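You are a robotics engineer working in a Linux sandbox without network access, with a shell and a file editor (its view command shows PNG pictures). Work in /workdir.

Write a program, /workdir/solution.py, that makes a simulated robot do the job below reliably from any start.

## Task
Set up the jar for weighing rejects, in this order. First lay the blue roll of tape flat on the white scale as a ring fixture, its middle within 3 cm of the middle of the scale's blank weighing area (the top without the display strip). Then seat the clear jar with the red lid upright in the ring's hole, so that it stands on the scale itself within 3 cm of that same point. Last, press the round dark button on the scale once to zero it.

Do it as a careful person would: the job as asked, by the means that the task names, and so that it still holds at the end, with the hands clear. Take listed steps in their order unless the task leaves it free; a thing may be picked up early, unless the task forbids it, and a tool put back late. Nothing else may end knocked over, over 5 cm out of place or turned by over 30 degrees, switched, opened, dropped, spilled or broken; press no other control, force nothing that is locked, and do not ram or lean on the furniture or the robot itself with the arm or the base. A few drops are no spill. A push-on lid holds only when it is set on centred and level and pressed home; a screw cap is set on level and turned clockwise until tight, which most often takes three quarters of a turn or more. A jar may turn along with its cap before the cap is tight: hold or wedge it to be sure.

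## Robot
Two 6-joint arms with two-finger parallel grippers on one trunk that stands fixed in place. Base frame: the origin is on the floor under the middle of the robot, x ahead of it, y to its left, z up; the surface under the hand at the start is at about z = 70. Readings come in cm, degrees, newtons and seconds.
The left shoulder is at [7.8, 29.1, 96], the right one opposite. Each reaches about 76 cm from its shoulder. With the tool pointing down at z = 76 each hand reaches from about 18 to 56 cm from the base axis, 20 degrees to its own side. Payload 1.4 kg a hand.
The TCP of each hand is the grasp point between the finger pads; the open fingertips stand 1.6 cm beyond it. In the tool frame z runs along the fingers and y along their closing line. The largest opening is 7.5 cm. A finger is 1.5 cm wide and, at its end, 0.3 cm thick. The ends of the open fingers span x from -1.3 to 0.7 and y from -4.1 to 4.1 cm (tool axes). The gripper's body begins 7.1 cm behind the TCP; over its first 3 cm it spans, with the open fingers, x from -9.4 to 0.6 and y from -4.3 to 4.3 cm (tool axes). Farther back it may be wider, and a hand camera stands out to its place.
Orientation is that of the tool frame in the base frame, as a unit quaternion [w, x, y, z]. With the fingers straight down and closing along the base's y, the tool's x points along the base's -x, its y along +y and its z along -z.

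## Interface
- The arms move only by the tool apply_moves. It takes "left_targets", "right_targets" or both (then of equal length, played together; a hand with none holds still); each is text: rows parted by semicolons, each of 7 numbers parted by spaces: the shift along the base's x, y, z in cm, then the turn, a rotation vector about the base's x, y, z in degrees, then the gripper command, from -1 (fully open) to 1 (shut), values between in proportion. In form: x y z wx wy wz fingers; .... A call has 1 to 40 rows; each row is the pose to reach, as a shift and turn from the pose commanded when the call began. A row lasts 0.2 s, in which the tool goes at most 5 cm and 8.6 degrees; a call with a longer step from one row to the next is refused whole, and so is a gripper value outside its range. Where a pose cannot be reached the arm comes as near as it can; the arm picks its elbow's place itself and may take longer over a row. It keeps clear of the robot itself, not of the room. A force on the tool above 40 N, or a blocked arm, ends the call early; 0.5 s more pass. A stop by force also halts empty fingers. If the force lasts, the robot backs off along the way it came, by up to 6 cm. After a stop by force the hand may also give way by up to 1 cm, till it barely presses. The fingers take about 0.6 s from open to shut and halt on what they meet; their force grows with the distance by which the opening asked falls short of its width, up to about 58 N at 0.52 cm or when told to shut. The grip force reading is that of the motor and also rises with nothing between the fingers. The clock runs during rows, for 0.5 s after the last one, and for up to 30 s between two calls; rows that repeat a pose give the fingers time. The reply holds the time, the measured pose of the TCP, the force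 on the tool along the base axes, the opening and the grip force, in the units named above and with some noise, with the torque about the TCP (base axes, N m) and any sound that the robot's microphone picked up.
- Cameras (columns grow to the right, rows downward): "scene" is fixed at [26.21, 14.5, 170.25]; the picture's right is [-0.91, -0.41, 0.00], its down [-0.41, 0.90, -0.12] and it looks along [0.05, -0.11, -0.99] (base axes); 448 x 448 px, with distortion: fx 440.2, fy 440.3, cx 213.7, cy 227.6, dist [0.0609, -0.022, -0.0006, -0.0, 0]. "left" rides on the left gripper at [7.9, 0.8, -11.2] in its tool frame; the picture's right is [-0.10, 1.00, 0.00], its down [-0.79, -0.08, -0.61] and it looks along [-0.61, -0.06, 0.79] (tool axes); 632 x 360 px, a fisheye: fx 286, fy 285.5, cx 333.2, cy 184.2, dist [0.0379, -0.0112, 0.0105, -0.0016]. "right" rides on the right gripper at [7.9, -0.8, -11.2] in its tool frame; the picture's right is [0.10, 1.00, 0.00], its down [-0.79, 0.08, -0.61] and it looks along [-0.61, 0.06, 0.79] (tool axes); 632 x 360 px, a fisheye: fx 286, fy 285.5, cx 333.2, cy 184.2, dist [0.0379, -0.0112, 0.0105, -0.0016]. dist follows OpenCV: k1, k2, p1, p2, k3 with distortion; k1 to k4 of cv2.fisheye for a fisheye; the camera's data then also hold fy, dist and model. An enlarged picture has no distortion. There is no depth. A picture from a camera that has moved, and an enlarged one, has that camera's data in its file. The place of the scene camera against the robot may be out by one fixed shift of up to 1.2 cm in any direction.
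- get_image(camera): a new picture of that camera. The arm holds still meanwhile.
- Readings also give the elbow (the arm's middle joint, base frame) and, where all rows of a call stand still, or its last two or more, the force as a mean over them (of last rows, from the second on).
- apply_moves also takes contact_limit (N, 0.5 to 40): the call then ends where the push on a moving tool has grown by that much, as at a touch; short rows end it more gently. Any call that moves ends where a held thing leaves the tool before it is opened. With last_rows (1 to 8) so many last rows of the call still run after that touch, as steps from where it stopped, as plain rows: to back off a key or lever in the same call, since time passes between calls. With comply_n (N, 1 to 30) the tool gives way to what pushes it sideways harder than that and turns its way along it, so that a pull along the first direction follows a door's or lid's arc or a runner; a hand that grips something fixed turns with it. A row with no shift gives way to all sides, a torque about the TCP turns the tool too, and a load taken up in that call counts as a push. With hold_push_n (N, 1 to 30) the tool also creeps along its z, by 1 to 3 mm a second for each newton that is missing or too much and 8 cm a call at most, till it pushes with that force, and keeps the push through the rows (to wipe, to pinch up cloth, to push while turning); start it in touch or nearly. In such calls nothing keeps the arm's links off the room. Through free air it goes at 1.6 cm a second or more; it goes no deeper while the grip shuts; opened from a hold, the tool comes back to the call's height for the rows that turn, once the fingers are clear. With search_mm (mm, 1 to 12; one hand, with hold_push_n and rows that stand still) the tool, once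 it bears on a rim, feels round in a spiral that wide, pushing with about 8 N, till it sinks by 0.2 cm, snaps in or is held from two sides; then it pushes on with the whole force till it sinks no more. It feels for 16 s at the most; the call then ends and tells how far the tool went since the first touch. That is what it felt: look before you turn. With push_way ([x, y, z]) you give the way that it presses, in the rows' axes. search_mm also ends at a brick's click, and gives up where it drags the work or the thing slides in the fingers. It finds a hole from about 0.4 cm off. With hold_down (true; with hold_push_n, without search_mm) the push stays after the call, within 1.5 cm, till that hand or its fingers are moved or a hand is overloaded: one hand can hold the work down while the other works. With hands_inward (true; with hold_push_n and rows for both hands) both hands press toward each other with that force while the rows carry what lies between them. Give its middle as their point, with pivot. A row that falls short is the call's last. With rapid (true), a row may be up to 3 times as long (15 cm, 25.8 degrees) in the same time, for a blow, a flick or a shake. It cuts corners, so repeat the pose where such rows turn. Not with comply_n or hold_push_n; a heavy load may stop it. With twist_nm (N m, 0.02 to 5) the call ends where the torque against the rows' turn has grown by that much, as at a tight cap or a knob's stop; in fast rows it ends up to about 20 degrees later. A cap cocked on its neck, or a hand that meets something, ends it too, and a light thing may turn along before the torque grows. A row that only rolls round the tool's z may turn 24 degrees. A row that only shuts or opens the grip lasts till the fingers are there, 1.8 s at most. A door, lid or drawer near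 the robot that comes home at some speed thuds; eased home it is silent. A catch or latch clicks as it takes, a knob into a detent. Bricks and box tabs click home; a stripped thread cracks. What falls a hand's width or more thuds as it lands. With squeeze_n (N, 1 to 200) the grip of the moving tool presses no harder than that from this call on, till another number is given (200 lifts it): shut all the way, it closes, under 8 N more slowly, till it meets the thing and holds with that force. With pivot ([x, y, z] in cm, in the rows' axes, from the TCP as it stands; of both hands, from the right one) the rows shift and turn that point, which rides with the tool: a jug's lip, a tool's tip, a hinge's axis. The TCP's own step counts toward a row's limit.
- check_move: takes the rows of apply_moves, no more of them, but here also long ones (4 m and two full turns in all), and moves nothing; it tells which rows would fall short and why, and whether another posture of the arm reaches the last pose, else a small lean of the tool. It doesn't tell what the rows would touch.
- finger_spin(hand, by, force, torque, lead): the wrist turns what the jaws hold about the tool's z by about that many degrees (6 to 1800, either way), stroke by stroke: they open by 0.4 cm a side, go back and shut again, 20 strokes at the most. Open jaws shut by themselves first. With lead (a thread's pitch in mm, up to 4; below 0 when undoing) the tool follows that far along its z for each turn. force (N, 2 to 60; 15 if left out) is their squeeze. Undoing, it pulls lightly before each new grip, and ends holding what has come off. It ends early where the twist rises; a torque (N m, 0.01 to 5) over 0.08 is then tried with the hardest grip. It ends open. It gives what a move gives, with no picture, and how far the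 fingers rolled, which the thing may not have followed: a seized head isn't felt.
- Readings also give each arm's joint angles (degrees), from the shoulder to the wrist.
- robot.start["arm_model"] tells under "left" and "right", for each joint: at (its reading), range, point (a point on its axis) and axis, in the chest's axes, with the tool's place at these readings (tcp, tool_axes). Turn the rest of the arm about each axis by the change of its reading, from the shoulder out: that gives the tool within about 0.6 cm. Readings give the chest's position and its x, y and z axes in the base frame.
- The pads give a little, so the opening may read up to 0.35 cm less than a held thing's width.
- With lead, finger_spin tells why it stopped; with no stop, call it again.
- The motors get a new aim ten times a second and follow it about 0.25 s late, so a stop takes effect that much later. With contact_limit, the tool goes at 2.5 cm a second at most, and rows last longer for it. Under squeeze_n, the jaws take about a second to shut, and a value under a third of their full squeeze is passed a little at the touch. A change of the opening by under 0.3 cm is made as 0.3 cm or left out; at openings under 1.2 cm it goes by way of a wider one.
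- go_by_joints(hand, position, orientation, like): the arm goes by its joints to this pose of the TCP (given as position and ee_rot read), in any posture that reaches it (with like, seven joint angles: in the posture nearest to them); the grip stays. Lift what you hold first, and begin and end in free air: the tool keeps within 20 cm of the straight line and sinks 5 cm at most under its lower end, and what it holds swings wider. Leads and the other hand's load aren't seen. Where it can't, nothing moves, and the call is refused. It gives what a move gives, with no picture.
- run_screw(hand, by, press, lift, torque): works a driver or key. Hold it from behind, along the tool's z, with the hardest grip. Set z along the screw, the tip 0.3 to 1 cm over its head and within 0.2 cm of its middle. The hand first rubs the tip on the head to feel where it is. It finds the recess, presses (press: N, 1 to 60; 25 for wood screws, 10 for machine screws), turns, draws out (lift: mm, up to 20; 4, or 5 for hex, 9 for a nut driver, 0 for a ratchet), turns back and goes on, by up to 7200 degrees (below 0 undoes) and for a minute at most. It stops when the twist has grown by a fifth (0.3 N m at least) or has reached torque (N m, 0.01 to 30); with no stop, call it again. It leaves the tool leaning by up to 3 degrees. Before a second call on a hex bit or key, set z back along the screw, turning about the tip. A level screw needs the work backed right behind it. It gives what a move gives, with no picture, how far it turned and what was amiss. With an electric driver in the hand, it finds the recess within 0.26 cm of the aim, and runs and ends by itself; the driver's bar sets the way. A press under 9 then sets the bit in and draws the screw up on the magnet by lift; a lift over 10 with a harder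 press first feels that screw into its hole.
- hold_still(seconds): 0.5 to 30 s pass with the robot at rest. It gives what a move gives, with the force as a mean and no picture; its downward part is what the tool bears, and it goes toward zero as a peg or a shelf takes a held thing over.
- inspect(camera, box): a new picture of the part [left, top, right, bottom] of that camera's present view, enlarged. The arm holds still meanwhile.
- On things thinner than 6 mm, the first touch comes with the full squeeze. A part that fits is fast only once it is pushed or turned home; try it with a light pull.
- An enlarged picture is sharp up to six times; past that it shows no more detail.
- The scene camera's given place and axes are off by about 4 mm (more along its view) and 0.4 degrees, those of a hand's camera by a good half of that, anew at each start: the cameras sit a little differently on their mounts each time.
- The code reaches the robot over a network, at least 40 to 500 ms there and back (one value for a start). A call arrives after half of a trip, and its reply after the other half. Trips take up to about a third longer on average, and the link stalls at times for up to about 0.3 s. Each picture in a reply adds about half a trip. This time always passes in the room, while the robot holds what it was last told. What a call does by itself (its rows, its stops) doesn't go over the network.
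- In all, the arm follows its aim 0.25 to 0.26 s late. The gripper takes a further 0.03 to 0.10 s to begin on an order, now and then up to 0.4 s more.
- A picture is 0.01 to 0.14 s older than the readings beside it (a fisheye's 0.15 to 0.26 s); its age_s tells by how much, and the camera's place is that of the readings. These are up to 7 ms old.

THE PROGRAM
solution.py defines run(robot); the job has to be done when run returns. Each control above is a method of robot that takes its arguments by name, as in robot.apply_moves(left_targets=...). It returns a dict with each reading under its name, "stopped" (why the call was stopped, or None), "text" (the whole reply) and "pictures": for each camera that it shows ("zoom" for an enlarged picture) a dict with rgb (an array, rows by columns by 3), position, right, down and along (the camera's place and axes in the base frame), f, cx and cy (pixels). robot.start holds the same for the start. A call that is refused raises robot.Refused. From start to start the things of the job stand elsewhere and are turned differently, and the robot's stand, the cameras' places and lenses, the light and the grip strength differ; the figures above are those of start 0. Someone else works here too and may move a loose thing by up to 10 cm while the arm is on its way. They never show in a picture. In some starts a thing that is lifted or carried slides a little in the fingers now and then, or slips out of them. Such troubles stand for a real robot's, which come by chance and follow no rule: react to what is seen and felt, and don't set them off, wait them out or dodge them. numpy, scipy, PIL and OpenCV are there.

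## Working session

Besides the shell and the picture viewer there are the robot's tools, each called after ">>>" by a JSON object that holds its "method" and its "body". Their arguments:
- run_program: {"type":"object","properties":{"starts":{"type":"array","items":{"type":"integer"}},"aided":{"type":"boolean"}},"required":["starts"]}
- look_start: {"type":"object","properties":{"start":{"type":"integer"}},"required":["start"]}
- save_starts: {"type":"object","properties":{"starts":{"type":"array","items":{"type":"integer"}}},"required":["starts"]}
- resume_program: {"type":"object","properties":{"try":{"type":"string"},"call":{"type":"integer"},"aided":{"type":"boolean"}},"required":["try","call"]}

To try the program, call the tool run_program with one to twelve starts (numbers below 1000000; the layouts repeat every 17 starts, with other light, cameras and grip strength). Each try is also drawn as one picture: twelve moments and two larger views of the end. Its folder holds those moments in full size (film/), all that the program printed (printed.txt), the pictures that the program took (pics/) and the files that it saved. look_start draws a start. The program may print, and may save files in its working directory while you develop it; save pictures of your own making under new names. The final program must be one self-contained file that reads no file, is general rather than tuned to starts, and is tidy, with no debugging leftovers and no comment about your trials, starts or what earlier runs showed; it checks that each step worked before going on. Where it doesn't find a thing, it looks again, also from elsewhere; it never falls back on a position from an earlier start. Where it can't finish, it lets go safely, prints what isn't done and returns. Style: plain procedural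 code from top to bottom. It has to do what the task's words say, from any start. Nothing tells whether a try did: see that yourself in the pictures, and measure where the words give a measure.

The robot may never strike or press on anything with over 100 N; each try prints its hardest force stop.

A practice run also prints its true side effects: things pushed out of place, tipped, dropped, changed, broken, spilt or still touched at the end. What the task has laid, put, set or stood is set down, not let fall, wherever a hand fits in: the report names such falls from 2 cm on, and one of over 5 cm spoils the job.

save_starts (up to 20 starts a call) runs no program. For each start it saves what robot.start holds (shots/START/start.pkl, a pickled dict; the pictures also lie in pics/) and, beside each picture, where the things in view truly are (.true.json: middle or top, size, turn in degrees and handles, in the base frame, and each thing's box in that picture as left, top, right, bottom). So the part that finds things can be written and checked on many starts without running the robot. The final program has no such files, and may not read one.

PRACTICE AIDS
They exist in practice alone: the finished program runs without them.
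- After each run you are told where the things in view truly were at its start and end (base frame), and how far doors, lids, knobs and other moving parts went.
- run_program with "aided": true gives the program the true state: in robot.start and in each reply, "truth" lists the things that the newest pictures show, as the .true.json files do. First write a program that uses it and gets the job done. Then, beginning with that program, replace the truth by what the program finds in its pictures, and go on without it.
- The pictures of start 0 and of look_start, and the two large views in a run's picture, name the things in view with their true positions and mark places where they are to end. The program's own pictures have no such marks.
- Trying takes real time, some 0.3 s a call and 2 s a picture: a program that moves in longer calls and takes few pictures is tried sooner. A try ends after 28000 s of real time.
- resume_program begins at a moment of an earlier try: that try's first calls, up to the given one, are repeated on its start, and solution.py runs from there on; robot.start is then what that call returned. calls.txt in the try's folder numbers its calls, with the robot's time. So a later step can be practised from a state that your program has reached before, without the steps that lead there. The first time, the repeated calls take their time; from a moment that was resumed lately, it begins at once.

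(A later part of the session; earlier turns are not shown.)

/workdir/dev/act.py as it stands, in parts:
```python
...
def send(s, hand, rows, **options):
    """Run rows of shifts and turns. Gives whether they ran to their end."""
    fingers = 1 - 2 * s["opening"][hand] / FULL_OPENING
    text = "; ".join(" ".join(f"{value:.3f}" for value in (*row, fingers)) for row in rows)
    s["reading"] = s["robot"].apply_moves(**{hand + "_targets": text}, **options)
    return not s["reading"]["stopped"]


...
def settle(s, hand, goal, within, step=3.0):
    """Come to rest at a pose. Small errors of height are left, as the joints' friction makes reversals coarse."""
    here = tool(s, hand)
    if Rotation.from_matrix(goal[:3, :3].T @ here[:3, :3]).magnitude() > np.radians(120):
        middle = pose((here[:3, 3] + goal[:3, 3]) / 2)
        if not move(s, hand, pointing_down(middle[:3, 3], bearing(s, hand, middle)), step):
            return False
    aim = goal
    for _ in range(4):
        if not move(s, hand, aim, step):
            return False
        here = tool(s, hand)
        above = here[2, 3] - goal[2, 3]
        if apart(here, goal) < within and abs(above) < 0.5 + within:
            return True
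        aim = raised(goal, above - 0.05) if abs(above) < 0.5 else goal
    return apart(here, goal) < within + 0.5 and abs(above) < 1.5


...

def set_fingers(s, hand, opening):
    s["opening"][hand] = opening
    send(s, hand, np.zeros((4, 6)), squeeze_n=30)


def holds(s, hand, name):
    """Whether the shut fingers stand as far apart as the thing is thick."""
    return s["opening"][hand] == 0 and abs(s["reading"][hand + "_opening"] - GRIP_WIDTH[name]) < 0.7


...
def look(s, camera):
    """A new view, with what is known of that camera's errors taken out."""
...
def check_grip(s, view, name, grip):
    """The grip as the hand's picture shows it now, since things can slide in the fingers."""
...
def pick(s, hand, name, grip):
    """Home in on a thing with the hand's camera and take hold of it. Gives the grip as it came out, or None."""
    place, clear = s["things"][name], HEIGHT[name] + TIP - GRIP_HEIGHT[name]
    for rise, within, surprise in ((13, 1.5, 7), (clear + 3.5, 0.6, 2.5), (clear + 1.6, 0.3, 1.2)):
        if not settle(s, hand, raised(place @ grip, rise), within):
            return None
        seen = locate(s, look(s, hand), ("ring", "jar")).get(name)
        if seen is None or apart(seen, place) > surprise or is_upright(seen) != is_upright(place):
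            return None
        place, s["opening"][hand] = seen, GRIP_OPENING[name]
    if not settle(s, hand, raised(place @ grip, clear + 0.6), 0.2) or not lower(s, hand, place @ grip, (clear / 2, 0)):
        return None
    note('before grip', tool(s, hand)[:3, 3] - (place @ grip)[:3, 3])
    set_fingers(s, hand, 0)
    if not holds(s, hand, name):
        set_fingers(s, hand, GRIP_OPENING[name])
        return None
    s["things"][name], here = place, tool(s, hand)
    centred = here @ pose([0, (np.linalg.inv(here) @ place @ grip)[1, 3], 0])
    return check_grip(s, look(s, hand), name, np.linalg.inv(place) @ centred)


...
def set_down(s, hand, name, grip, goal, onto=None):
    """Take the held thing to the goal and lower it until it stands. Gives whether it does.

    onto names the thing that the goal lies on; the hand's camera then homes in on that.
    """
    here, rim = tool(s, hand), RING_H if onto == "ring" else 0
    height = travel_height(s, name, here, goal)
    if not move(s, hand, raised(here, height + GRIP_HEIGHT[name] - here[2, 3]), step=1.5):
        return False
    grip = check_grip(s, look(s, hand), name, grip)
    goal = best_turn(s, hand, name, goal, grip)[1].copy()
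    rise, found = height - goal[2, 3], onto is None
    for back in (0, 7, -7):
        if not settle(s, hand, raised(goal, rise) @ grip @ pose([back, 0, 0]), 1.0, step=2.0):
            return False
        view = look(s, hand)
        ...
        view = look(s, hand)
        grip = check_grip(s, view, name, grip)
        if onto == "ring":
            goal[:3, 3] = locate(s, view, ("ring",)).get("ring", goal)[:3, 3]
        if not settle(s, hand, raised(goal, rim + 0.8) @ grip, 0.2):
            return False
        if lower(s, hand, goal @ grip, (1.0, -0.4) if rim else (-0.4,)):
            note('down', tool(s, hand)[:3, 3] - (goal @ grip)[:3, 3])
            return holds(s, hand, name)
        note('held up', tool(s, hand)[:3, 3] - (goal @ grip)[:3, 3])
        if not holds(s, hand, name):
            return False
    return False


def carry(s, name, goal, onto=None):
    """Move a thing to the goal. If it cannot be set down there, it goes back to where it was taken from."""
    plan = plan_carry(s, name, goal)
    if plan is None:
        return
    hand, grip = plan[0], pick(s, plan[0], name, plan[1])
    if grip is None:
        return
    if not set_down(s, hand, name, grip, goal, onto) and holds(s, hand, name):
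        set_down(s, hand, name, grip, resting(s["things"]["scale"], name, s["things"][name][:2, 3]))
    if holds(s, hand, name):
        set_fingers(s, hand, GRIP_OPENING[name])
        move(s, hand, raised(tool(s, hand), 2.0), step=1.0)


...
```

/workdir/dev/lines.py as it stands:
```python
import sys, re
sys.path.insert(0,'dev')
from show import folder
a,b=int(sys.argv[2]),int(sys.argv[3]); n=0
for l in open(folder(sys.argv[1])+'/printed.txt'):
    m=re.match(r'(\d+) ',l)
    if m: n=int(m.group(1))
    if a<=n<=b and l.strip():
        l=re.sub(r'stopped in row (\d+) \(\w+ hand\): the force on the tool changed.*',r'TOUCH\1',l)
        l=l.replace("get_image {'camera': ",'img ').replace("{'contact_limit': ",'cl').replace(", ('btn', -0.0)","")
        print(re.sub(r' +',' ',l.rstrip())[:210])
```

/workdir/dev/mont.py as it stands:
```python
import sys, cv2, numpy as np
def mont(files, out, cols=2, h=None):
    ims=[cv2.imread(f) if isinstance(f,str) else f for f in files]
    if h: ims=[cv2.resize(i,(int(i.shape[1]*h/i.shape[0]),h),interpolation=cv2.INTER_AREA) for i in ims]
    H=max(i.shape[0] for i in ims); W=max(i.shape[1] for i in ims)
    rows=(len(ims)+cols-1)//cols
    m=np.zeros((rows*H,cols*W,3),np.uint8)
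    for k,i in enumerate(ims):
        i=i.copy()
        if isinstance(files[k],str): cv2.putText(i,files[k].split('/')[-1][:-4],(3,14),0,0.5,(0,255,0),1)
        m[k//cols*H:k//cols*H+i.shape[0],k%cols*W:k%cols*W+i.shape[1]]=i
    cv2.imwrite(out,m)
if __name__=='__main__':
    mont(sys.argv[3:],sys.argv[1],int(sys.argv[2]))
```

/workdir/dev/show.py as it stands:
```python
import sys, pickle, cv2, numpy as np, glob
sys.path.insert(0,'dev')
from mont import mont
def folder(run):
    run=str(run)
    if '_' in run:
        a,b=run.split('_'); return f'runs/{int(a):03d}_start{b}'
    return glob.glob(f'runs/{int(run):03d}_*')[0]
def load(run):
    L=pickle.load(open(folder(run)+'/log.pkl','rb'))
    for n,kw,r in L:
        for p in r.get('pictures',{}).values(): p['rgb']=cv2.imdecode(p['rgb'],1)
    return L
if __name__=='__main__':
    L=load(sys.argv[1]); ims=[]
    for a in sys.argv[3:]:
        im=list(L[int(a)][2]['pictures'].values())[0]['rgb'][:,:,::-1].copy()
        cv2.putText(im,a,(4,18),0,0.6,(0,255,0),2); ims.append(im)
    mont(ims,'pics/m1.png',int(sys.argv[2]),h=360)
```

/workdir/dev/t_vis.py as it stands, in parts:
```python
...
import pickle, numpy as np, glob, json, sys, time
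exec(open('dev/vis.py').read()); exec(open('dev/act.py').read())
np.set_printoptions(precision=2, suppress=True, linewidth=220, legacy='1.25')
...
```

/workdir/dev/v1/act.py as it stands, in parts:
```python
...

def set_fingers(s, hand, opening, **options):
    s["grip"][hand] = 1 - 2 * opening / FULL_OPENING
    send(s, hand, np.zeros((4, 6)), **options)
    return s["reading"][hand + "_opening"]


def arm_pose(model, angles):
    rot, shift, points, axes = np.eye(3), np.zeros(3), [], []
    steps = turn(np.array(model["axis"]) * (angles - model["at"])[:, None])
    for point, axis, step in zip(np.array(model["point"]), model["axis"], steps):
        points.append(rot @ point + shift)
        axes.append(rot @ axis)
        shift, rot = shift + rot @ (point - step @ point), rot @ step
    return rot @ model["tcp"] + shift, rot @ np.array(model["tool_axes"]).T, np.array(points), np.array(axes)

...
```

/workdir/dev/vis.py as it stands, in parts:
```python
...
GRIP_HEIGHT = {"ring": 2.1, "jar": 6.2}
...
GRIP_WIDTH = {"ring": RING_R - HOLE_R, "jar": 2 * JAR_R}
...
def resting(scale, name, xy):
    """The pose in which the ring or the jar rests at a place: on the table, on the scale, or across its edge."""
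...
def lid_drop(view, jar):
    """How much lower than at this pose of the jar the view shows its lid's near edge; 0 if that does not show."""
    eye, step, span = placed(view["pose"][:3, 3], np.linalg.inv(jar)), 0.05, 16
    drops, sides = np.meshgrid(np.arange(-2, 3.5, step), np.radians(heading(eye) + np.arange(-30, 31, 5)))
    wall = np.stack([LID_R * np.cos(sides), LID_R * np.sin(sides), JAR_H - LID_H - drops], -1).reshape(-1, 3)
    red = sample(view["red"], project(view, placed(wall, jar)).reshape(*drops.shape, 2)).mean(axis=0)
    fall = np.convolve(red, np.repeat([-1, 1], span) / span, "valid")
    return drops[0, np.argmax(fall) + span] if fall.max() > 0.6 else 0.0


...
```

```bash
cd /workdir; ls dev/v1; grep -n "squeeze\|GRIP\|PAD" dev/v1/*.py | head -30; python dev/lines.py 7_4 46 52 | sed "s/('tape', [^)]*), //" | grep -v '\* \(left\|right\|scene\|weak\)';  python dev/lines.py 8_12 64 72 | sed "s/('tape', [^)]*), //" | grep -v '\* \(left\|right\|scene\|weak\)'; python dev/show.py 10_25 2 44 46; cp pics/m1.png pics/a.png; python dev/show.py 10_19 2 43;  cp pics/m1.png pics/b.png; python dev/show.py 10_30 2 45; python - <<'E'
import cv2, numpy as np
a,b,c=[cv2.imread(f'pics/{n}.png') for n in ('a','b','m1')]
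cv2.imwrite('pics/m1.png',np.vstack([a,np.hstack([b[:,:632],c[:,:632]])]))
E
```

```text
act.py
vis.py
dev/v1/act.py:8:GRIP_HEIGHT = {"ring": 2.1, "jar": 6.2}
dev/v1/act.py:9:PAD_OFFSET = {"ring": 0.6, "jar": 0.3}
dev/v1/act.py:10:GRIP_OPENING = {"ring": 4.6, "jar": FULL_OPENING}
dev/v1/act.py:11:GRIP_WIDTH = {"ring": RING_R - HOLE_R, "jar": 2 * JAR_R}
dev/v1/act.py:257:    return foot[:3] + [0, 0, GRIP_HEIGHT[name]] + rotation @ [PAD_OFFSET[name], side * (RING_R + HOLE_R) / 2, 0]
dev/v1/act.py:268:        cost += 40 * crowding(others, point, rotation, GRIP_OPENING[name]) + 0.1 * abs(twist)
dev/v1/act.py:291:    clear = HEIGHT[name] + TIP - GRIP_HEIGHT[name]
dev/v1/act.py:294:        s["grip"][hand] = 1 - 2 * GRIP_OPENING[name] / FULL_OPENING
dev/v1/act.py:309:    width = set_fingers(s, hand, 0, squeeze_n=30)
dev/v1/act.py:310:    if abs(width - GRIP_WIDTH[name]) > 0.7:
dev/v1/act.py:311:        set_fingers(s, hand, GRIP_OPENING[name])
dev/v1/act.py:338:    if move(s, hand, np.r_[here[:2], lift + GRIP_HEIGHT[name]], rotation, step=1.5):
dev/v1/act.py:360:    set_fingers(s, hand, GRIP_OPENING[name])
dev/v1/act.py:361:    move(s, hand, position + [0, 0, HEIGHT[name] + TIP - GRIP_HEIGHT[name] + 2.5], rotation, step=1.5)
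46 img 'left'} [(' jar', [33.3, 26.7, 74.4], 0)]
 * before grip [0.04 0.12 0.04]
47 t56.4 l 4 by [0. 0. 0. 0. 0. 0. 1.] {'squeeze_n': 30} -> [32.85 27.02 75.98] F [1.4, 0.8, 2.5] op 6.27 26.4
48 img 'left'} [(' jar', [33.3, 26.9, 74.4], 0)]
 * held jar top shift [ 0.01 0.16 -0.12] foot shift [ 0.59 -0.13 -0.1 ] tilt [-1.78 -3.64] {'jar': 0.65}
49 t58.8 l 6 by [ 0. 0. 7.02 -0.37 -0.18 0.19 1. ] -> [32.36 27.22 82.36] F [0.5, -1.0, -3.1] op 4.81 0.1 stopped in row 6 (left hand): the held thing left the tool; the commanded pose is now the measured one
50 t59.9 l 2 by [0. 0. 2.64 0. 0. 0. 1. ] -> [32.23 27.24 84.78] F [-3.9, -0.4, -1.0] op 2.31 0.0
51 t61.4 l 4 by [-1.23 4.76 10.22 -0.4 -1.78 6.29 -1. ] -> [30.89 31.84 94.99] F [1.8, -1.9, -2.3] op 7.5 0.0
52 img 'scene'} [(' jar', [30.0, 25.3, 74.4], 0)]
64 t94.3 l 5 by [-0.03 -0.05 -2.34 -0.1 -0.41 0.16 -1. ] cl12} -> [35.05 34.26 76.12] F [-0.1, 0.4, 1.6] op 7.5 0.1
65 img 'left'} [(' jar', [35.4, 34.2, 74.4], 0)]
 * before grip [-0.01 0.01 -0.02]
66 t97.5 l 4 by [0. 0. 0. 0. 0. 0. 1.] {'squeeze_n': 30} -> [34.9 34.23 75.87] F [0.5, 0.3, 1.0] op 6.12 28.3
67 img 'left'} [(' jar', [35.4, 34.3, 74.4], 0)]
 * held jar top shift [-0.09 0.02 -0.08] foot shift [ 0.68 -0.16 -0.06] tilt [-1.17 -4.77] {'jar': 0.75}
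68 t100.3 l 6 by [ 0. 0. 7.13 -0.12 -0.07 0.05 1. ] -> [34.49 34.22 82.21] F [0.8, 0.0, -2.5] op 6.12 27.3
69 img 'left'} [(' jar', [35.0, 34.2, 80.2], 2)]
 * held jar top shift [ 0.14 0.06 -0.61] foot shift [ 0.51 -0.2 -0.59] tilt [-1.54 -2.22] {'jar': 0.7}
70 t106.2 l 21 by [ 9.02 -32.14 0.97 -2.35 0.9 -118.94 1. ] -> [43.89 2.08 84.1 ] F [0.1, -0.5, -0.8] op 6.12 27.0
71 img 'left'} [(' jar', [43.5, 1.9, 81.6], 2)]
 * held jar top shift [ 0.04 -0.03 -0.85] foot shift [-0.24 -0.47 -0.84] tilt [-2.53 1.64] {'jar': 0.6166666666666667}
72 t108.7 l 3 by [-1.58 0.21 -2.21 -0.2 -0.38 -0.61 1. ] -> [42.21 2.52 80.72] F [5.0, -4.6, -1.3] op 6.12 27.1
```

View /workdir/pics/m1.png

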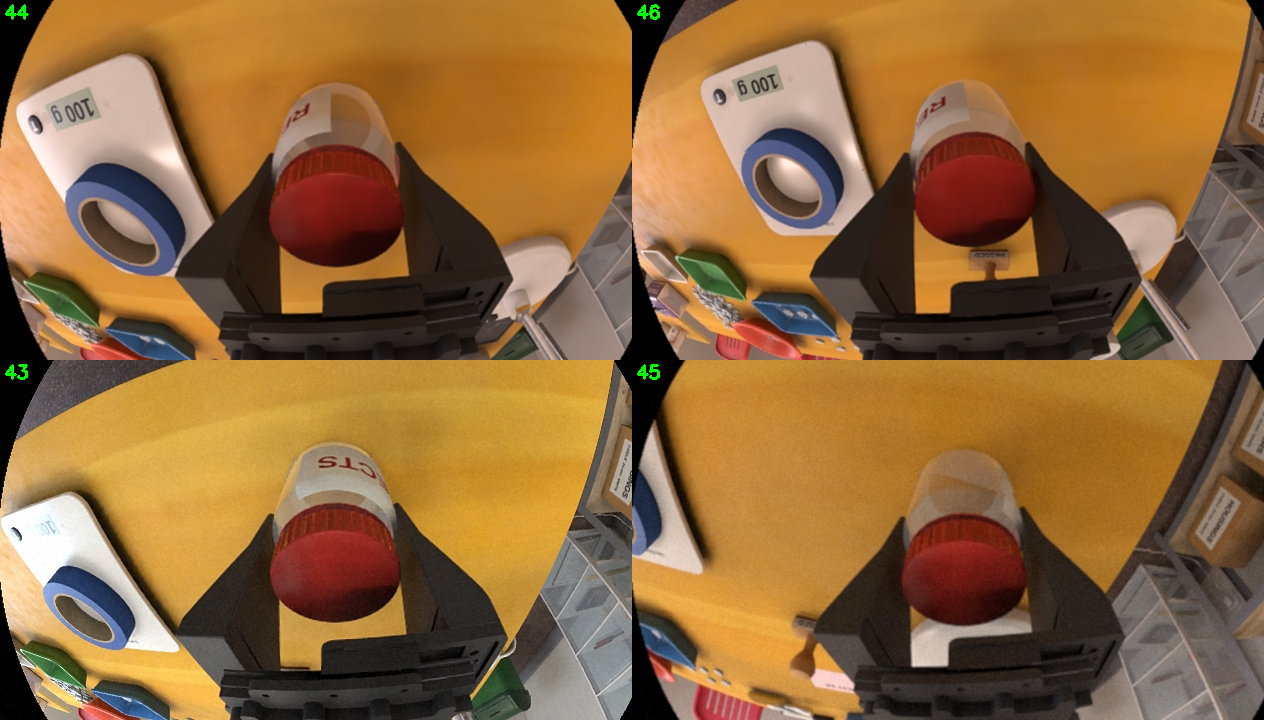

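```bash
cd /workdir; python - <<'E'
p='dev/vis.py'; t=open(p).read()
t=t.replace('GRIP_HEIGHT = {"ring": 2.1, "jar": 6.2}','GRIP_HEIGHT = {"ring": 2.1, "jar": 4.8}\nSQUEEZE = {"ring": 30, "jar": 30}')
t=t.replace('np.arange(-2, 3.5, step)','np.arange(-2, 6, step)')
open(p,'w').write(t)
p='dev/act.py'; t=open(p).read()
t=t.replace('''def set_fingers(s, hand, opening):
    s["opening"][hand] = opening
    send(s, hand, np.zeros((4, 6)), squeeze_n=30)


def holds(s, hand, name):
    """Whether the shut fingers stand as far apart as the thing is thick."""
    return s["opening"][hand] == 0 and abs(s["reading"][hand + "_opening"] - GRIP_WIDTH[name]) < 0.7
''','''def set_fingers(s, hand, opening, **options):
    s["opening"][hand] = opening
    send(s, hand, np.zeros((4, 6)), **options)


def holds(s, hand):
    """Whether the fingers are shut on something."""
    return s["opening"][hand] == 0 and s["reading"][hand + "_opening"] > 0.8 and s["reading"][hand + "_gripper_force"] > 2


def holds_well(s, hand, name):
    """Whether they stand as far apart as the thing is thick where it was to be taken."""
    return holds(s, hand) and abs(s["reading"][hand + "_opening"] - GRIP_WIDTH[name]) < 0.7
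''')
t=t.replace('''    set_fingers(s, hand, 0)
    if not holds(s, hand, name):''','''    set_fingers(s, hand, 0, squeeze_n=SQUEEZE[name])
    if not holds_well(s, hand, name):''')
t=t.replace('return holds(s, hand, name)','return True')
t=t.replace('''        if not holds(s, hand, name):
            return False''','''        if not holds(s, hand):
            return False''')
t=t.replace('''    if not set_down(s, hand, name, grip, goal, onto) and holds(s, hand, name):
        set_down(s, hand, name, grip, resting(s["things"]["scale"], name, s["things"][name][:2, 3]))
    if holds(s, hand, name):
''','''    origin = resting(s["things"]["scale"], name, s["things"][name][:2, 3])
    for place, base in ((goal, onto), (origin, None), (origin, None)):
        if not holds(s, hand) or set_down(s, hand, name, check_grip(s, look(s, hand), name, grip), place, base):
            break
    if holds(s, hand):
''')
t=t.replace('''    return check_grip(s, look(s, hand), name, np.linalg.inv(place) @ centred)''','''    return np.linalg.inv(place) @ centred''')
t=t.replace('height + GRIP_HEIGHT[name] - here[2, 3]','height - (here @ np.linalg.inv(grip))[2, 3]')
open(p,'w').write(t)
E
cat dev/vis.py dev/act.py dev/wrap.py > solution.py
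```

```text
(no output)
```

>>> {"method": "run_program", "body": {"starts": [19,20,23,25,30], "aided": true}}

```text
start 19: the program ran to its end; ended at 83 s after 79 calls; force stops 0; side effects: none; picture: runs/011_start19/film.png
truly, at the start (base frame, cm): masking tape middle [33.0, -21.9, 71.2], turned 0.0 degrees; kitchen scale pan top [41.8, 2.0, 71.8], turned -90.0 degrees; reject jar middle [32.8, 30.2, 74.4], turned -146.0 degrees; kitchen scale tare button middle [31.4, -3.5, 71.9], slid to -0.0 (shut 0.0, open 0.2); jar lid middle [32.8, 30.2, 78.4], turned -146.0 degrees; kitchen scale middle [40.0, 2.0, 70.9], turned -90.0 degrees; rubber stamp middle [58.0, 22.0, 73.4], turned -95.0 degrees; desk lamp middle [62.5, 31.6, 92.8], turned 20.0 degrees
truly, at the end (base frame, cm): masking tape middle [41.9, 2.0, 73.0], turned 28.0 degrees; kitchen scale pan top [41.8, 2.0, 71.8], turned -90.0 degrees; reject jar middle [41.9, 1.9, 76.2], turned 169.0 degrees; kitchen scale tare button middle [31.4, -3.5, 71.9], slid to -0.0 (shut 0.0, open 0.2); desk lamp middle [62.5, 31.6, 92.8], turned 20.0 degrees; jar lid middle [41.9, 1.9, 80.2], turned 169.0 degrees; rubber stamp middle [58.0, 22.0, 73.4], turned -95.0 degrees; green parts tray middle [61.5, -31.0, 71.7], turned 84.0 degrees; kitchen scale middle [40.0, 2.0, 70.9], turned -90.0 degrees; desk lamp switch middle [64.4, 39.9, 72.2], slid to -0.0 (shut 0.0, open 0.2); white parts tray middle [60.5, -50.0, 71.5], turned 93.0 degrees
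truly, parts that move: kitchen scale tare button slides from 0 (shut) to 2 (open) mm: -0 at the start, -0 to 2 on the way, -0 at the end; desk lamp switch slides from 0 (shut) to 2 (open) mm: -0 at the start, -0 to -0 on the way, -0 at the end; cord lock button slides from 0 (shut) to 3 (open) mm: -0 at the start, -0 to -0 on the way, -0 at the end

start 20: the program ran to its end; ended at 152 s after 111 calls; force stops 0; side effects: none; picture: runs/011_start20/film.png
truly, at the start (base frame, cm): masking tape middle [47.1, -19.7, 71.2], turned -45.0 degrees; kitchen scale pan top [46.8, 7.0, 71.8], turned -90.0 degrees; reject jar middle [44.1, 29.4, 74.4], turned 178.0 degrees; kitchen scale tare button middle [36.4, 1.5, 71.9], slid to -0.0 (shut 0.0, open 0.2); jar lid middle [44.1, 29.4, 78.4], turned 178.0 degrees; kitchen scale middle [45.0, 7.0, 70.9], turned -90.0 degrees; white parts tray middle [65.5, -45.0, 71.5], turned 93.0 degrees; rubber stamp middle [63.0, 27.0, 73.4], turned -95.0 degrees
truly, at the end (base frame, cm): masking tape middle [47.0, 7.3, 73.0], turned -8.0 degrees; kitchen scale pan top [46.8, 7.0, 71.8], turned -90.0 degrees; reject jar middle [47.1, 7.4, 76.2], turned 141.0 degrees; kitchen scale tare button middle [36.4, 1.5, 71.9], slid to -0.0 (shut 0.0, open 0.2); jar lid middle [47.1, 7.4, 80.2], turned 141.0 degrees; kitchen scale middle [45.0, 7.0, 70.9], turned -90.0 degrees; desk lamp middle [67.5, 36.6, 92.8], turned 20.0 degrees; rubber stamp middle [63.0, 27.0, 73.4], turned -95.0 degrees; green parts tray middle [66.5, -26.0, 71.7], turned 84.0 degrees; white parts tray middle [65.5, -45.0, 71.5], turned 93.0 degrees
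truly, parts that move: kitchen scale tare button slides from 0 (shut) to 2 (open) mm: -0 at the start, -0 to 2 on the way, -0 at the end; cord lock button slides from 0 (shut) to 3 (open) mm: -0 at the start, -0 to -0 on the way, -0 at the end; desk lamp switch slides from 0 (shut) to 2 (open) mm: -0 at the start, -0 to -0 on the way, -0 at the end

start 23: the program ran to its end; ended at 154 s after 140 calls; force stops 0; side effects: none; picture: runs/011_start23/film.png
truly, at the start (base frame, cm): masking tape middle [36.8, -25.7, 71.2], turned -102.0 degrees; kitchen scale pan top [41.8, 2.0, 71.8], turned -90.0 degrees; reject jar middle [34.8, 17.0, 74.4], turned 143.0 degrees; kitchen scale tare button middle [31.4, -3.5, 71.9], slid to -0.0 (shut 0.0, open 0.2); jar lid middle [34.8, 17.0, 78.4], turned 143.0 degrees; kitchen scale middle [40.0, 2.0, 70.9], turned -90.0 degrees; rubber stamp middle [58.0, 22.0, 73.4], turned -95.0 degrees
truly, at the end (base frame, cm): masking tape middle [41.9, 1.9, 73.0], turned -50.0 degrees; kitchen scale pan top [41.8, 2.0, 71.8], turned -90.0 degrees; reject jar middle [41.9, 1.8, 76.2], turned 123.0 degrees; kitchen scale tare button middle [31.4, -3.5, 71.9], slid to -0.0 (shut 0.0, open 0.2); desk lamp middle [62.5, 31.6, 92.8], turned 20.0 degrees; jar lid middle [41.9, 1.8, 80.2], turned 123.0 degrees; rubber stamp middle [58.0, 22.0, 73.4], turned -95.0 degrees; green parts tray middle [61.5, -31.0, 71.7], turned 84.0 degrees; kitchen scale middle [40.0, 2.0, 70.9], turned -90.0 degrees; desk lamp switch middle [64.4, 40.0, 72.2], slid to -0.0 (shut 0.0, open 0.2); white parts tray middle [60.5, -50.0, 71.5], turned 93.0 degrees
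truly, parts that move: kitchen scale tare button slides from 0 (shut) to 2 (open) mm: -0 at the start, -0 to 2 on the way, -0 at the end; desk lamp switch slides from 0 (shut) to 2 (open) mm: -0 at the start, -0 to -0 on the way, -0 at the end; cord lock button slides from 0 (shut) to 3 (open) mm: -0 at the start, -0 to -0 on the way, -0 at the end

start 25: the program ran to its end; ended at 115 s after 89 calls; force stops 0; side effects: none; picture: runs/011_start25/film.png
truly, at the start (base frame, cm): masking tape middle [35.4, -17.0, 71.2], turned -87.0 degrees; kitchen scale pan top [41.8, 7.0, 71.8], turned -90.0 degrees; reject jar middle [36.7, 26.2, 74.4], turned -6.0 degrees; kitchen scale tare button middle [31.4, 1.5, 71.9], slid to -0.0 (shut 0.0, open 0.2); jar lid middle [36.7, 26.2, 78.4], turned -6.0 degrees; kitchen scale middle [40.0, 7.0, 70.9], turned -90.0 degrees; rubber stamp middle [58.0, 27.0, 73.4], turned -95.0 degrees; green parts tray middle [61.5, -26.0, 71.7], turned 84.0 degrees; desk lamp middle [62.5, 36.6, 92.8], turned 20.0 degrees
truly, at the end (base frame, cm): masking tape middle [41.6, 7.3, 73.0], turned -15.0 degrees; kitchen scale pan top [41.8, 7.0, 71.8], turned -90.0 degrees; reject jar middle [41.6, 7.2, 76.2], turned -36.0 degrees; kitchen scale tare button middle [31.4, 1.5, 71.9], slid to -0.0 (shut 0.0, open 0.2); jar lid middle [41.6, 7.2, 80.2], turned -36.0 degrees; desk lamp middle [62.5, 36.6, 92.8], turned 20.0 degrees; rubber stamp middle [58.0, 27.0, 73.4], turned -95.0 degrees; kitchen scale middle [40.0, 7.0, 70.9], turned -90.0 degrees; green parts tray middle [61.5, -26.0, 71.7], turned 84.0 degrees; white parts tray middle [60.5, -45.0, 71.5], turned 93.0 degrees; desk lamp switch middle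 [64.4, 44.9, 72.2], slid to -0.0 (shut 0.0, open 0.2)
truly, parts that move: kitchen scale tare button slides from 0 (shut) to 2 (open) mm: -0 at the start, -0 to 2 on the way, -0 at the end; desk lamp switch slides from 0 (shut) to 2 (open) mm: -0 at the start, -0 to -0 on the way, -0 at the end

start 30: the program ran to its end; ended at 124 s after 91 calls; force stops 0; side effects: none; picture: runs/011_start30/film.png
truly, at the start (base frame, cm): masking tape middle [45.8, -17.5, 71.2], turned 90.0 degrees; kitchen scale pan top [41.8, 7.0, 71.8], turned -90.0 degrees; reject jar middle [39.1, 40.5, 74.4], turned 157.0 degrees; kitchen scale tare button middle [31.4, 1.5, 71.9], slid to -0.0 (shut 0.0, open 0.2); jar lid middle [39.1, 40.5, 78.4], turned 157.0 degrees; kitchen scale middle [40.0, 7.0, 70.9], turned -90.0 degrees; rubber stamp middle [58.0, 27.0, 73.4], turned -95.0 degrees; desk lamp middle [62.5, 36.6, 92.8], turned 20.0 degrees; white parts tray middle [60.5, -45.0, 71.5], turned 93.0 degrees; green parts tray middle [61.5, -26.0, 71.7], turned 84.0 degrees
truly, at the end (base frame, cm): masking tape middle [41.7, 7.2, 73.0], turned 180.0 degrees; kitchen scale pan top [41.8, 7.0, 71.8], turned -90.0 degrees; reject jar middle [41.5, 7.1, 76.2], turned 112.0 degrees; kitchen scale tare button middle [31.4, 1.5, 71.9], slid to -0.0 (shut 0.0, open 0.2); jar lid middle [41.5, 7.1, 80.2], turned 112.0 degrees; desk lamp middle [62.5, 36.6, 92.8], turned 20.0 degrees; kitchen scale middle [40.0, 7.0, 70.9], turned -90.0 degrees; rubber stamp middle [58.0, 27.0, 73.4], turned -95.0 degrees; green parts tray middle [61.5, -26.0, 71.7], turned 84.0 degrees; white parts tray middle [60.5, -45.0, 71.5], turned 93.0 degrees; desk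 lamp switch middle [64.4, 45.0, 72.2], slid to -0.0 (shut 0.0, open 0.2)
truly, parts that move: kitchen scale tare button slides from 0 (shut) to 2 (open) mm: -0 at the start, -0 to 2 on the way, -0 at the end; desk lamp switch slides from 0 (shut) to 2 (open) mm: -0 at the start, -0 to -0 on the way, -0 at the end
```

```bash
cd /workdir; python dev/summ.py 11
```

```text
011_start19 80 calls 82s 0.1@73.0 0.1@76.2 d0.1 Done. 17 held tape tilt 4 | 70 click
011_start20 112 calls 148s 0.4@73.0 0.5@76.2 d0.1 Done. 19 STOP the held thing left the tool;  | 29 MOVED tape [1.8 7.9 0. ] tilt 0 | 30 MOVED tape [0.1 0.5 0. ] tilt 0 | 102 click
011_start23 141 calls 152s 0.1@73.0 0.2@76.2 d0.1 Done. 19 held tape tilt 4 | 47 STOP the held thing left the tool;  | 47 let  jar [  7.2 -13.1  -2.6] tilt 7 | 51 MOVED  jar [-7.8 13.3  2. ] tilt 2 | 51 MOVED tape [-2.2  3.9  0. ] tilt 0 | 53 MOVED  jar [0.1 0.2 3.6] tilt 2 | 54 MOVED  jar [ 0.8 -0.3 -4.5] tilt 3 | 55 MOVED  jar [-0.6  0.2 -1.2] tilt 2 | 57 MOVED  jar [ 0.3 -0.1 -0.7] tilt 2 | 59 MOVED  jar [-0.1  0.  -1. ] tilt 2 | 60 MOVED  jar [ 0.2  0.2 -2.2] tilt 1 | 131 click
011_start25 90 calls 112s 0.4@73.0 0.3@76.2 d0.1 Done. 8 MOVED tape [-3.4 -5.1  0.1] tilt 0 | 9 MOVED tape [-1.9 -2.8 -0.1] tilt 0 | 29 held tape tilt 5 | 36 let tape [-0.1 -0.1 -0.6] tilt 0 | 80 click
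011_start30 92 calls 121s 0.2@73.0 0.3@76.2 d0.2 Done. 8 MOVED tape [-4.  -3.4  0. ] tilt 0 | 9 MOVED tape [-0.9 -0.8  0. ] tilt 0 | 82 click
```

```bash
cd /workdir; c(){ python dev/lines.py $1 $2 $3 | grep -v '\* \(left\|right\|scene\|weak\)'; echo; }; c 11_23 42 63; c 11_20 17 21; python dev/show.py 11_23 2 44 46 48 51
```

```text
42 t48.2 l 6 by [-0.01 0.04 -2.93 0.08 0.13 0.13 -1. ] -> [34.47 16.9 74.75] F [0.1, 0.6, 2.0] op 7.49 0.0
 * before grip [-0.03 -0.03 -0.05]
43 t50.2 l 4 by [0. 0. 0. 0. 0. 0. 1.] {'squeeze_n': 30} -> [34.48 17. 74.66] F [0.3, -0.3, 2.6] op 6.27 30.5
44 img 'left'} [('tape', [41.7, 2.4, 73.0], 0), (' jar', [34.9, 17.1, 74.4], 0)]
 * held jar 4.913386703627468
45 t52.4 l 7 by [0. 0. 7.97 0. 0. 0. 1. ] -> [33.92 17.26 81.8 ] F [0.5, 0.0, -2.8] op 6.27 31.3
46 img 'left'} [('tape', [41.7, 2.4, 73.0], 0), (' jar', [34.3, 17.3, 81.4], 1)]
 * held jar 4.96338670362747
47 t55.3 l 10 by [ 7.41 -14.5 0.88 -0.6 -1.23 -0.01 1. ] -> [41.52 3.31 83.55] F [1.5, -0.9, -0.5] op 5.36 28.5 stopped in row 9 (left hand): the held thing left the tool; the commanded pose is now the measured
48 img 'left'} [('tape', [41.7, 2.4, 73.0], 0), (' jar', [41.5, 4.2, 78.8], 7)]
 * held jar 4.6633867036274665
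49 t56.5 l 2 by [ 0. 0. -1.18 0. 0. 0. 1. ] -> [41.59 3.26 83.28] F [6.7, -5.2, 5.1] op 5.36 28.5
50 img 'left'} [('tape', [41.7, 2.4, 73.0], 0), (' jar', [41.6, 4.1, 78.6], 7)]
 * held jar 9.863386703627473
51 t59.3 l 10 by [-7.14 13.7 4.3 1.11 1.48 0.01 1. ] -> [34.18 16.86 86.47] F [1.5, -1.5, -1.3] op 5.28 30.9
52 img 'left'} [('tape', [39.5, 6.3, 73.0], 0), (' jar', [33.8, 17.4, 80.6], 2)]
 * held jar 12.813386703627478
53 t60.8 l 4 by [ 0.27 0.1 4.06 -0.54 -0.69 -0.01 1. ] -> [34.23 17.14 90.07] F [0.0, -0.7, -2.7] op 5.28 31.2
54 t62.1 l 3 by [ 0.22 -0.18 -5.56 -0.37 -0.49 -0.23 1. ] -> [34.8 16.81 85.57] F [0.5, 0.8, 1.2] op 5.28 30.7
55 t63.1 l 2 by [-0.35 0.14 -1.06 0.67 1.6 0.04 1. ] -> [34.39 16.98 84.32] F [-1.2, 0.8, 0.5] op 5.28 31.1
56 img 'left'} [('tape', [39.5, 6.3, 73.0], 0), (' jar', [34.1, 17.5, 78.5], 2)]
 * held jar 12.71338670362748
57 t64.3 l 2 by [ 0.06 -0.03 -0.81 -0.23 -0.41 0.14 1. ] -> [34.68 16.86 83.65] F [-0.2, -0.3, 1.4] op 5.28 31.2
58 t65.3 l 2 by [-0.23 0.1 -0.05 0.2 0.3 0.03 1. ] -> [34.45 16.98 83.48] F [-1.2, -0.2, 0.1] op 5.28 31.1
59 t66.6 l 3 by [ 0. -0.03 -1.17 -0. -0. 0.14 1. ] -> [34.44 17.01 82.4 ] F [0.7, 0.1, 1.4] op 5.28 31.3
 * down [-0.01 0.06 -0.31]
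60 t68.2 l 4 by [ 0. 0. 0. 0. 0. 0. -1.] -> [34.35 17.03 82.29] F [-1.3, -0.3, 1.8] op 7.49 0.1
61 t69.4 l 3 by [ 0. 0. 2. 0. 0. 0. -1.] -> [34.02 17.22 83.63] F [0.5, -0.5, -1.9] op 7.49 0.0
62 t70.6 l 3 by [ 0. 0. 2.37 0. 0. 0. -1. ] -> [34.05 17.19 85.88] F [1.9, -0.8, -1.1] op 7.49 0.0
63 t72.6 l 7 by [-3.05 14.81 9.12 -0.65 -1.25 30.26 -1. ] -> [31.11 32.02 95.11] F [-0.1, 0.8, -1.3] op 7.49 0.1

17 t23.7 r 4 by [0. 0. 0. 0. 0. 0. 1.] {'squeeze_n': 30} -> [ 47.91 -24.6 71.35] F [-2.3, 0.5, 2.7] op 1.89 26.0
18 img 'right'} [('tape', [47.4, -19.8, 71.3], 0), (' jar', [44.1, 29.4, 74.4], 0)]
 * held ring [-0.35 -0.01 -0.94] [0.15 4.64 1.95] 0.49
19 t26.6 r 5 by [0. 0. 5.35 0. 0. 0. 1. ] -> [ 47.3 -24.72 75.72] F [-1.6, -0.5, -0.9] op 0.77 0.1 stopped in row 5 (right hand): the held thing left the tool; the commanded pose is now the measured one
20 t28.9 r 7 by [ 0. 0. 10.28 0. 0. 0. 1. ] -> [ 47.03 -24.79 85.28] F [1.3, 1.5, -1.6] op 0.0 0.1
21 t31.1 r 7 by [-16.03 -7.21 9.72 -2.55 18.1 -15.66 -1. ] -> [ 31.54 -31.77 95.5 ] F [3.4, 0.9, 0.6] op 7.49 0.1
Traceback (most recent call last):
  File "/workdir/dev/show.py", line 17, in <module>
    im=list(L[int(a)][2]['pictures'].values())[0]['rgb'][:,:,::-1].copy()
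       ~~~~~~~~~~~~~~~~~~~~~~~~~~~~~~~~~~~~~~~^^^
IndexError: list index out of range
```

```bash
cd /workdir; python dev/show.py 11_23 2 46 48 52 56
```

```text
(no output)
```

View /workdir/pics/m1.png

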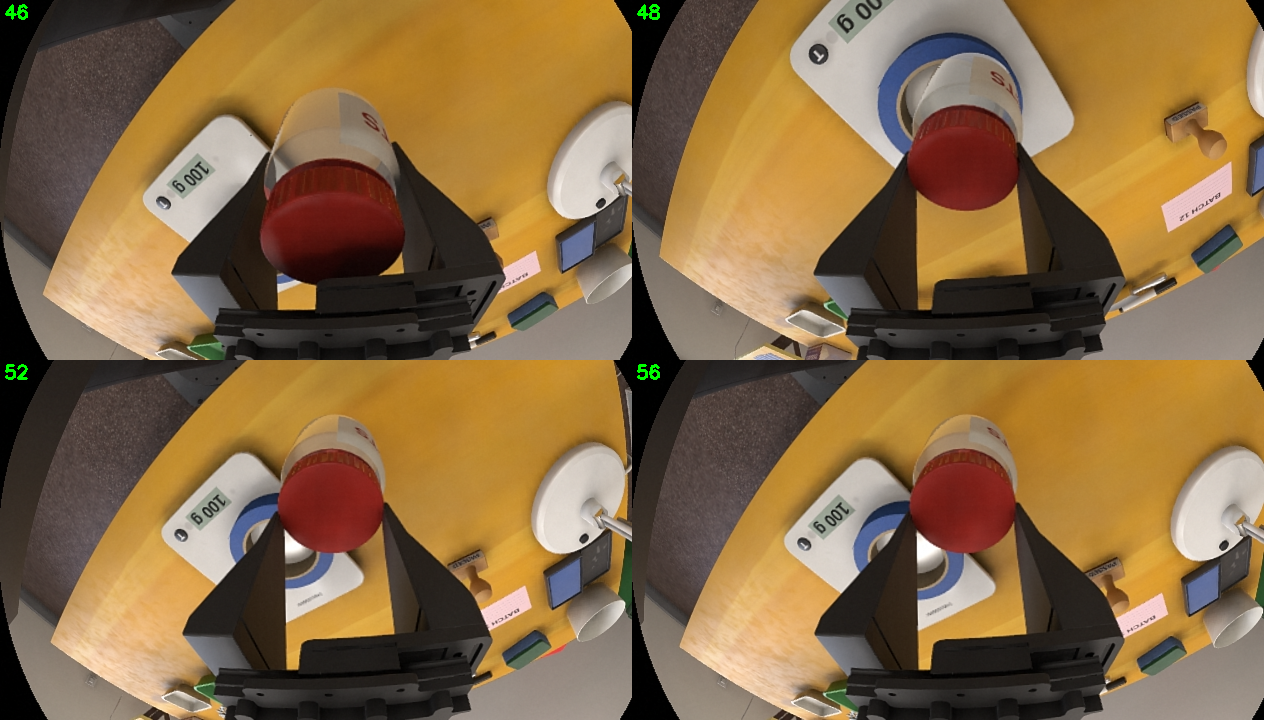

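```bash
cd /workdir; python - <<'E'
import sys; sys.path.insert(0,'dev')
from show import load
from mont import mont
import cv2
ims=[]
for r in ('10_25','10_30'):
    L=load(r); idx=[i for i,(n,kw,x) in enumerate(L) if n=='get_image' and i>46 and kw['camera']!='right']
    print(r,[(i,L[i][1]['camera']) for i in idx])
    for i in (idx[0],idx[1],idx[3]):
        im=list(L[i][2]['pictures'].values())[0]['rgb'][:,:,::-1].copy(); cv2.putText(im,f'{r} {i}',(4,18),0,0.6,(0,255,0),2); ims.append(im)
    print([t for t in L[idx[-1]][2]['truth'] if 'jar' in t['name']])
mont(ims,'pics/m1.png',3,h=360)
E
```

```text
10_25 [(49, 'scene'), (50, 'left'), (54, 'scene'), (55, 'left'), (59, 'scene'), (60, 'left')]
[{'name': 'reject jar', 'centre': [46.8, 46.2, 73.2], 'size': [6.4, 6.4, 8.8], 'yaw': 29.0, 'tilt': 90, 'foot_top_z': [69.0, 77.4]}, {'name': 'jar lid', 'centre': [48.8, 42.6, 73.2], 'size': [5.4, 5.4, 1.5], 'yaw': 29.0, 'tilt': 90, 'foot_top_z': [69.7, 76.7]}]
10_30 [(49, 'scene'), (50, 'left'), (54, 'scene'), (55, 'left'), (59, 'scene'), (60, 'left')]
[{'name': 'reject jar', 'centre': [33.7, 43.5, 73.2], 'size': [6.4, 6.4, 8.8], 'yaw': 85.0, 'tilt': 90, 'foot_top_z': [70.0, 76.4]}, {'name': 'jar lid', 'centre': [30.2, 45.4, 73.2], 'size': [5.4, 5.4, 1.5], 'yaw': 85.0, 'tilt': 90, 'foot_top_z': [70.5, 75.9]}]
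```

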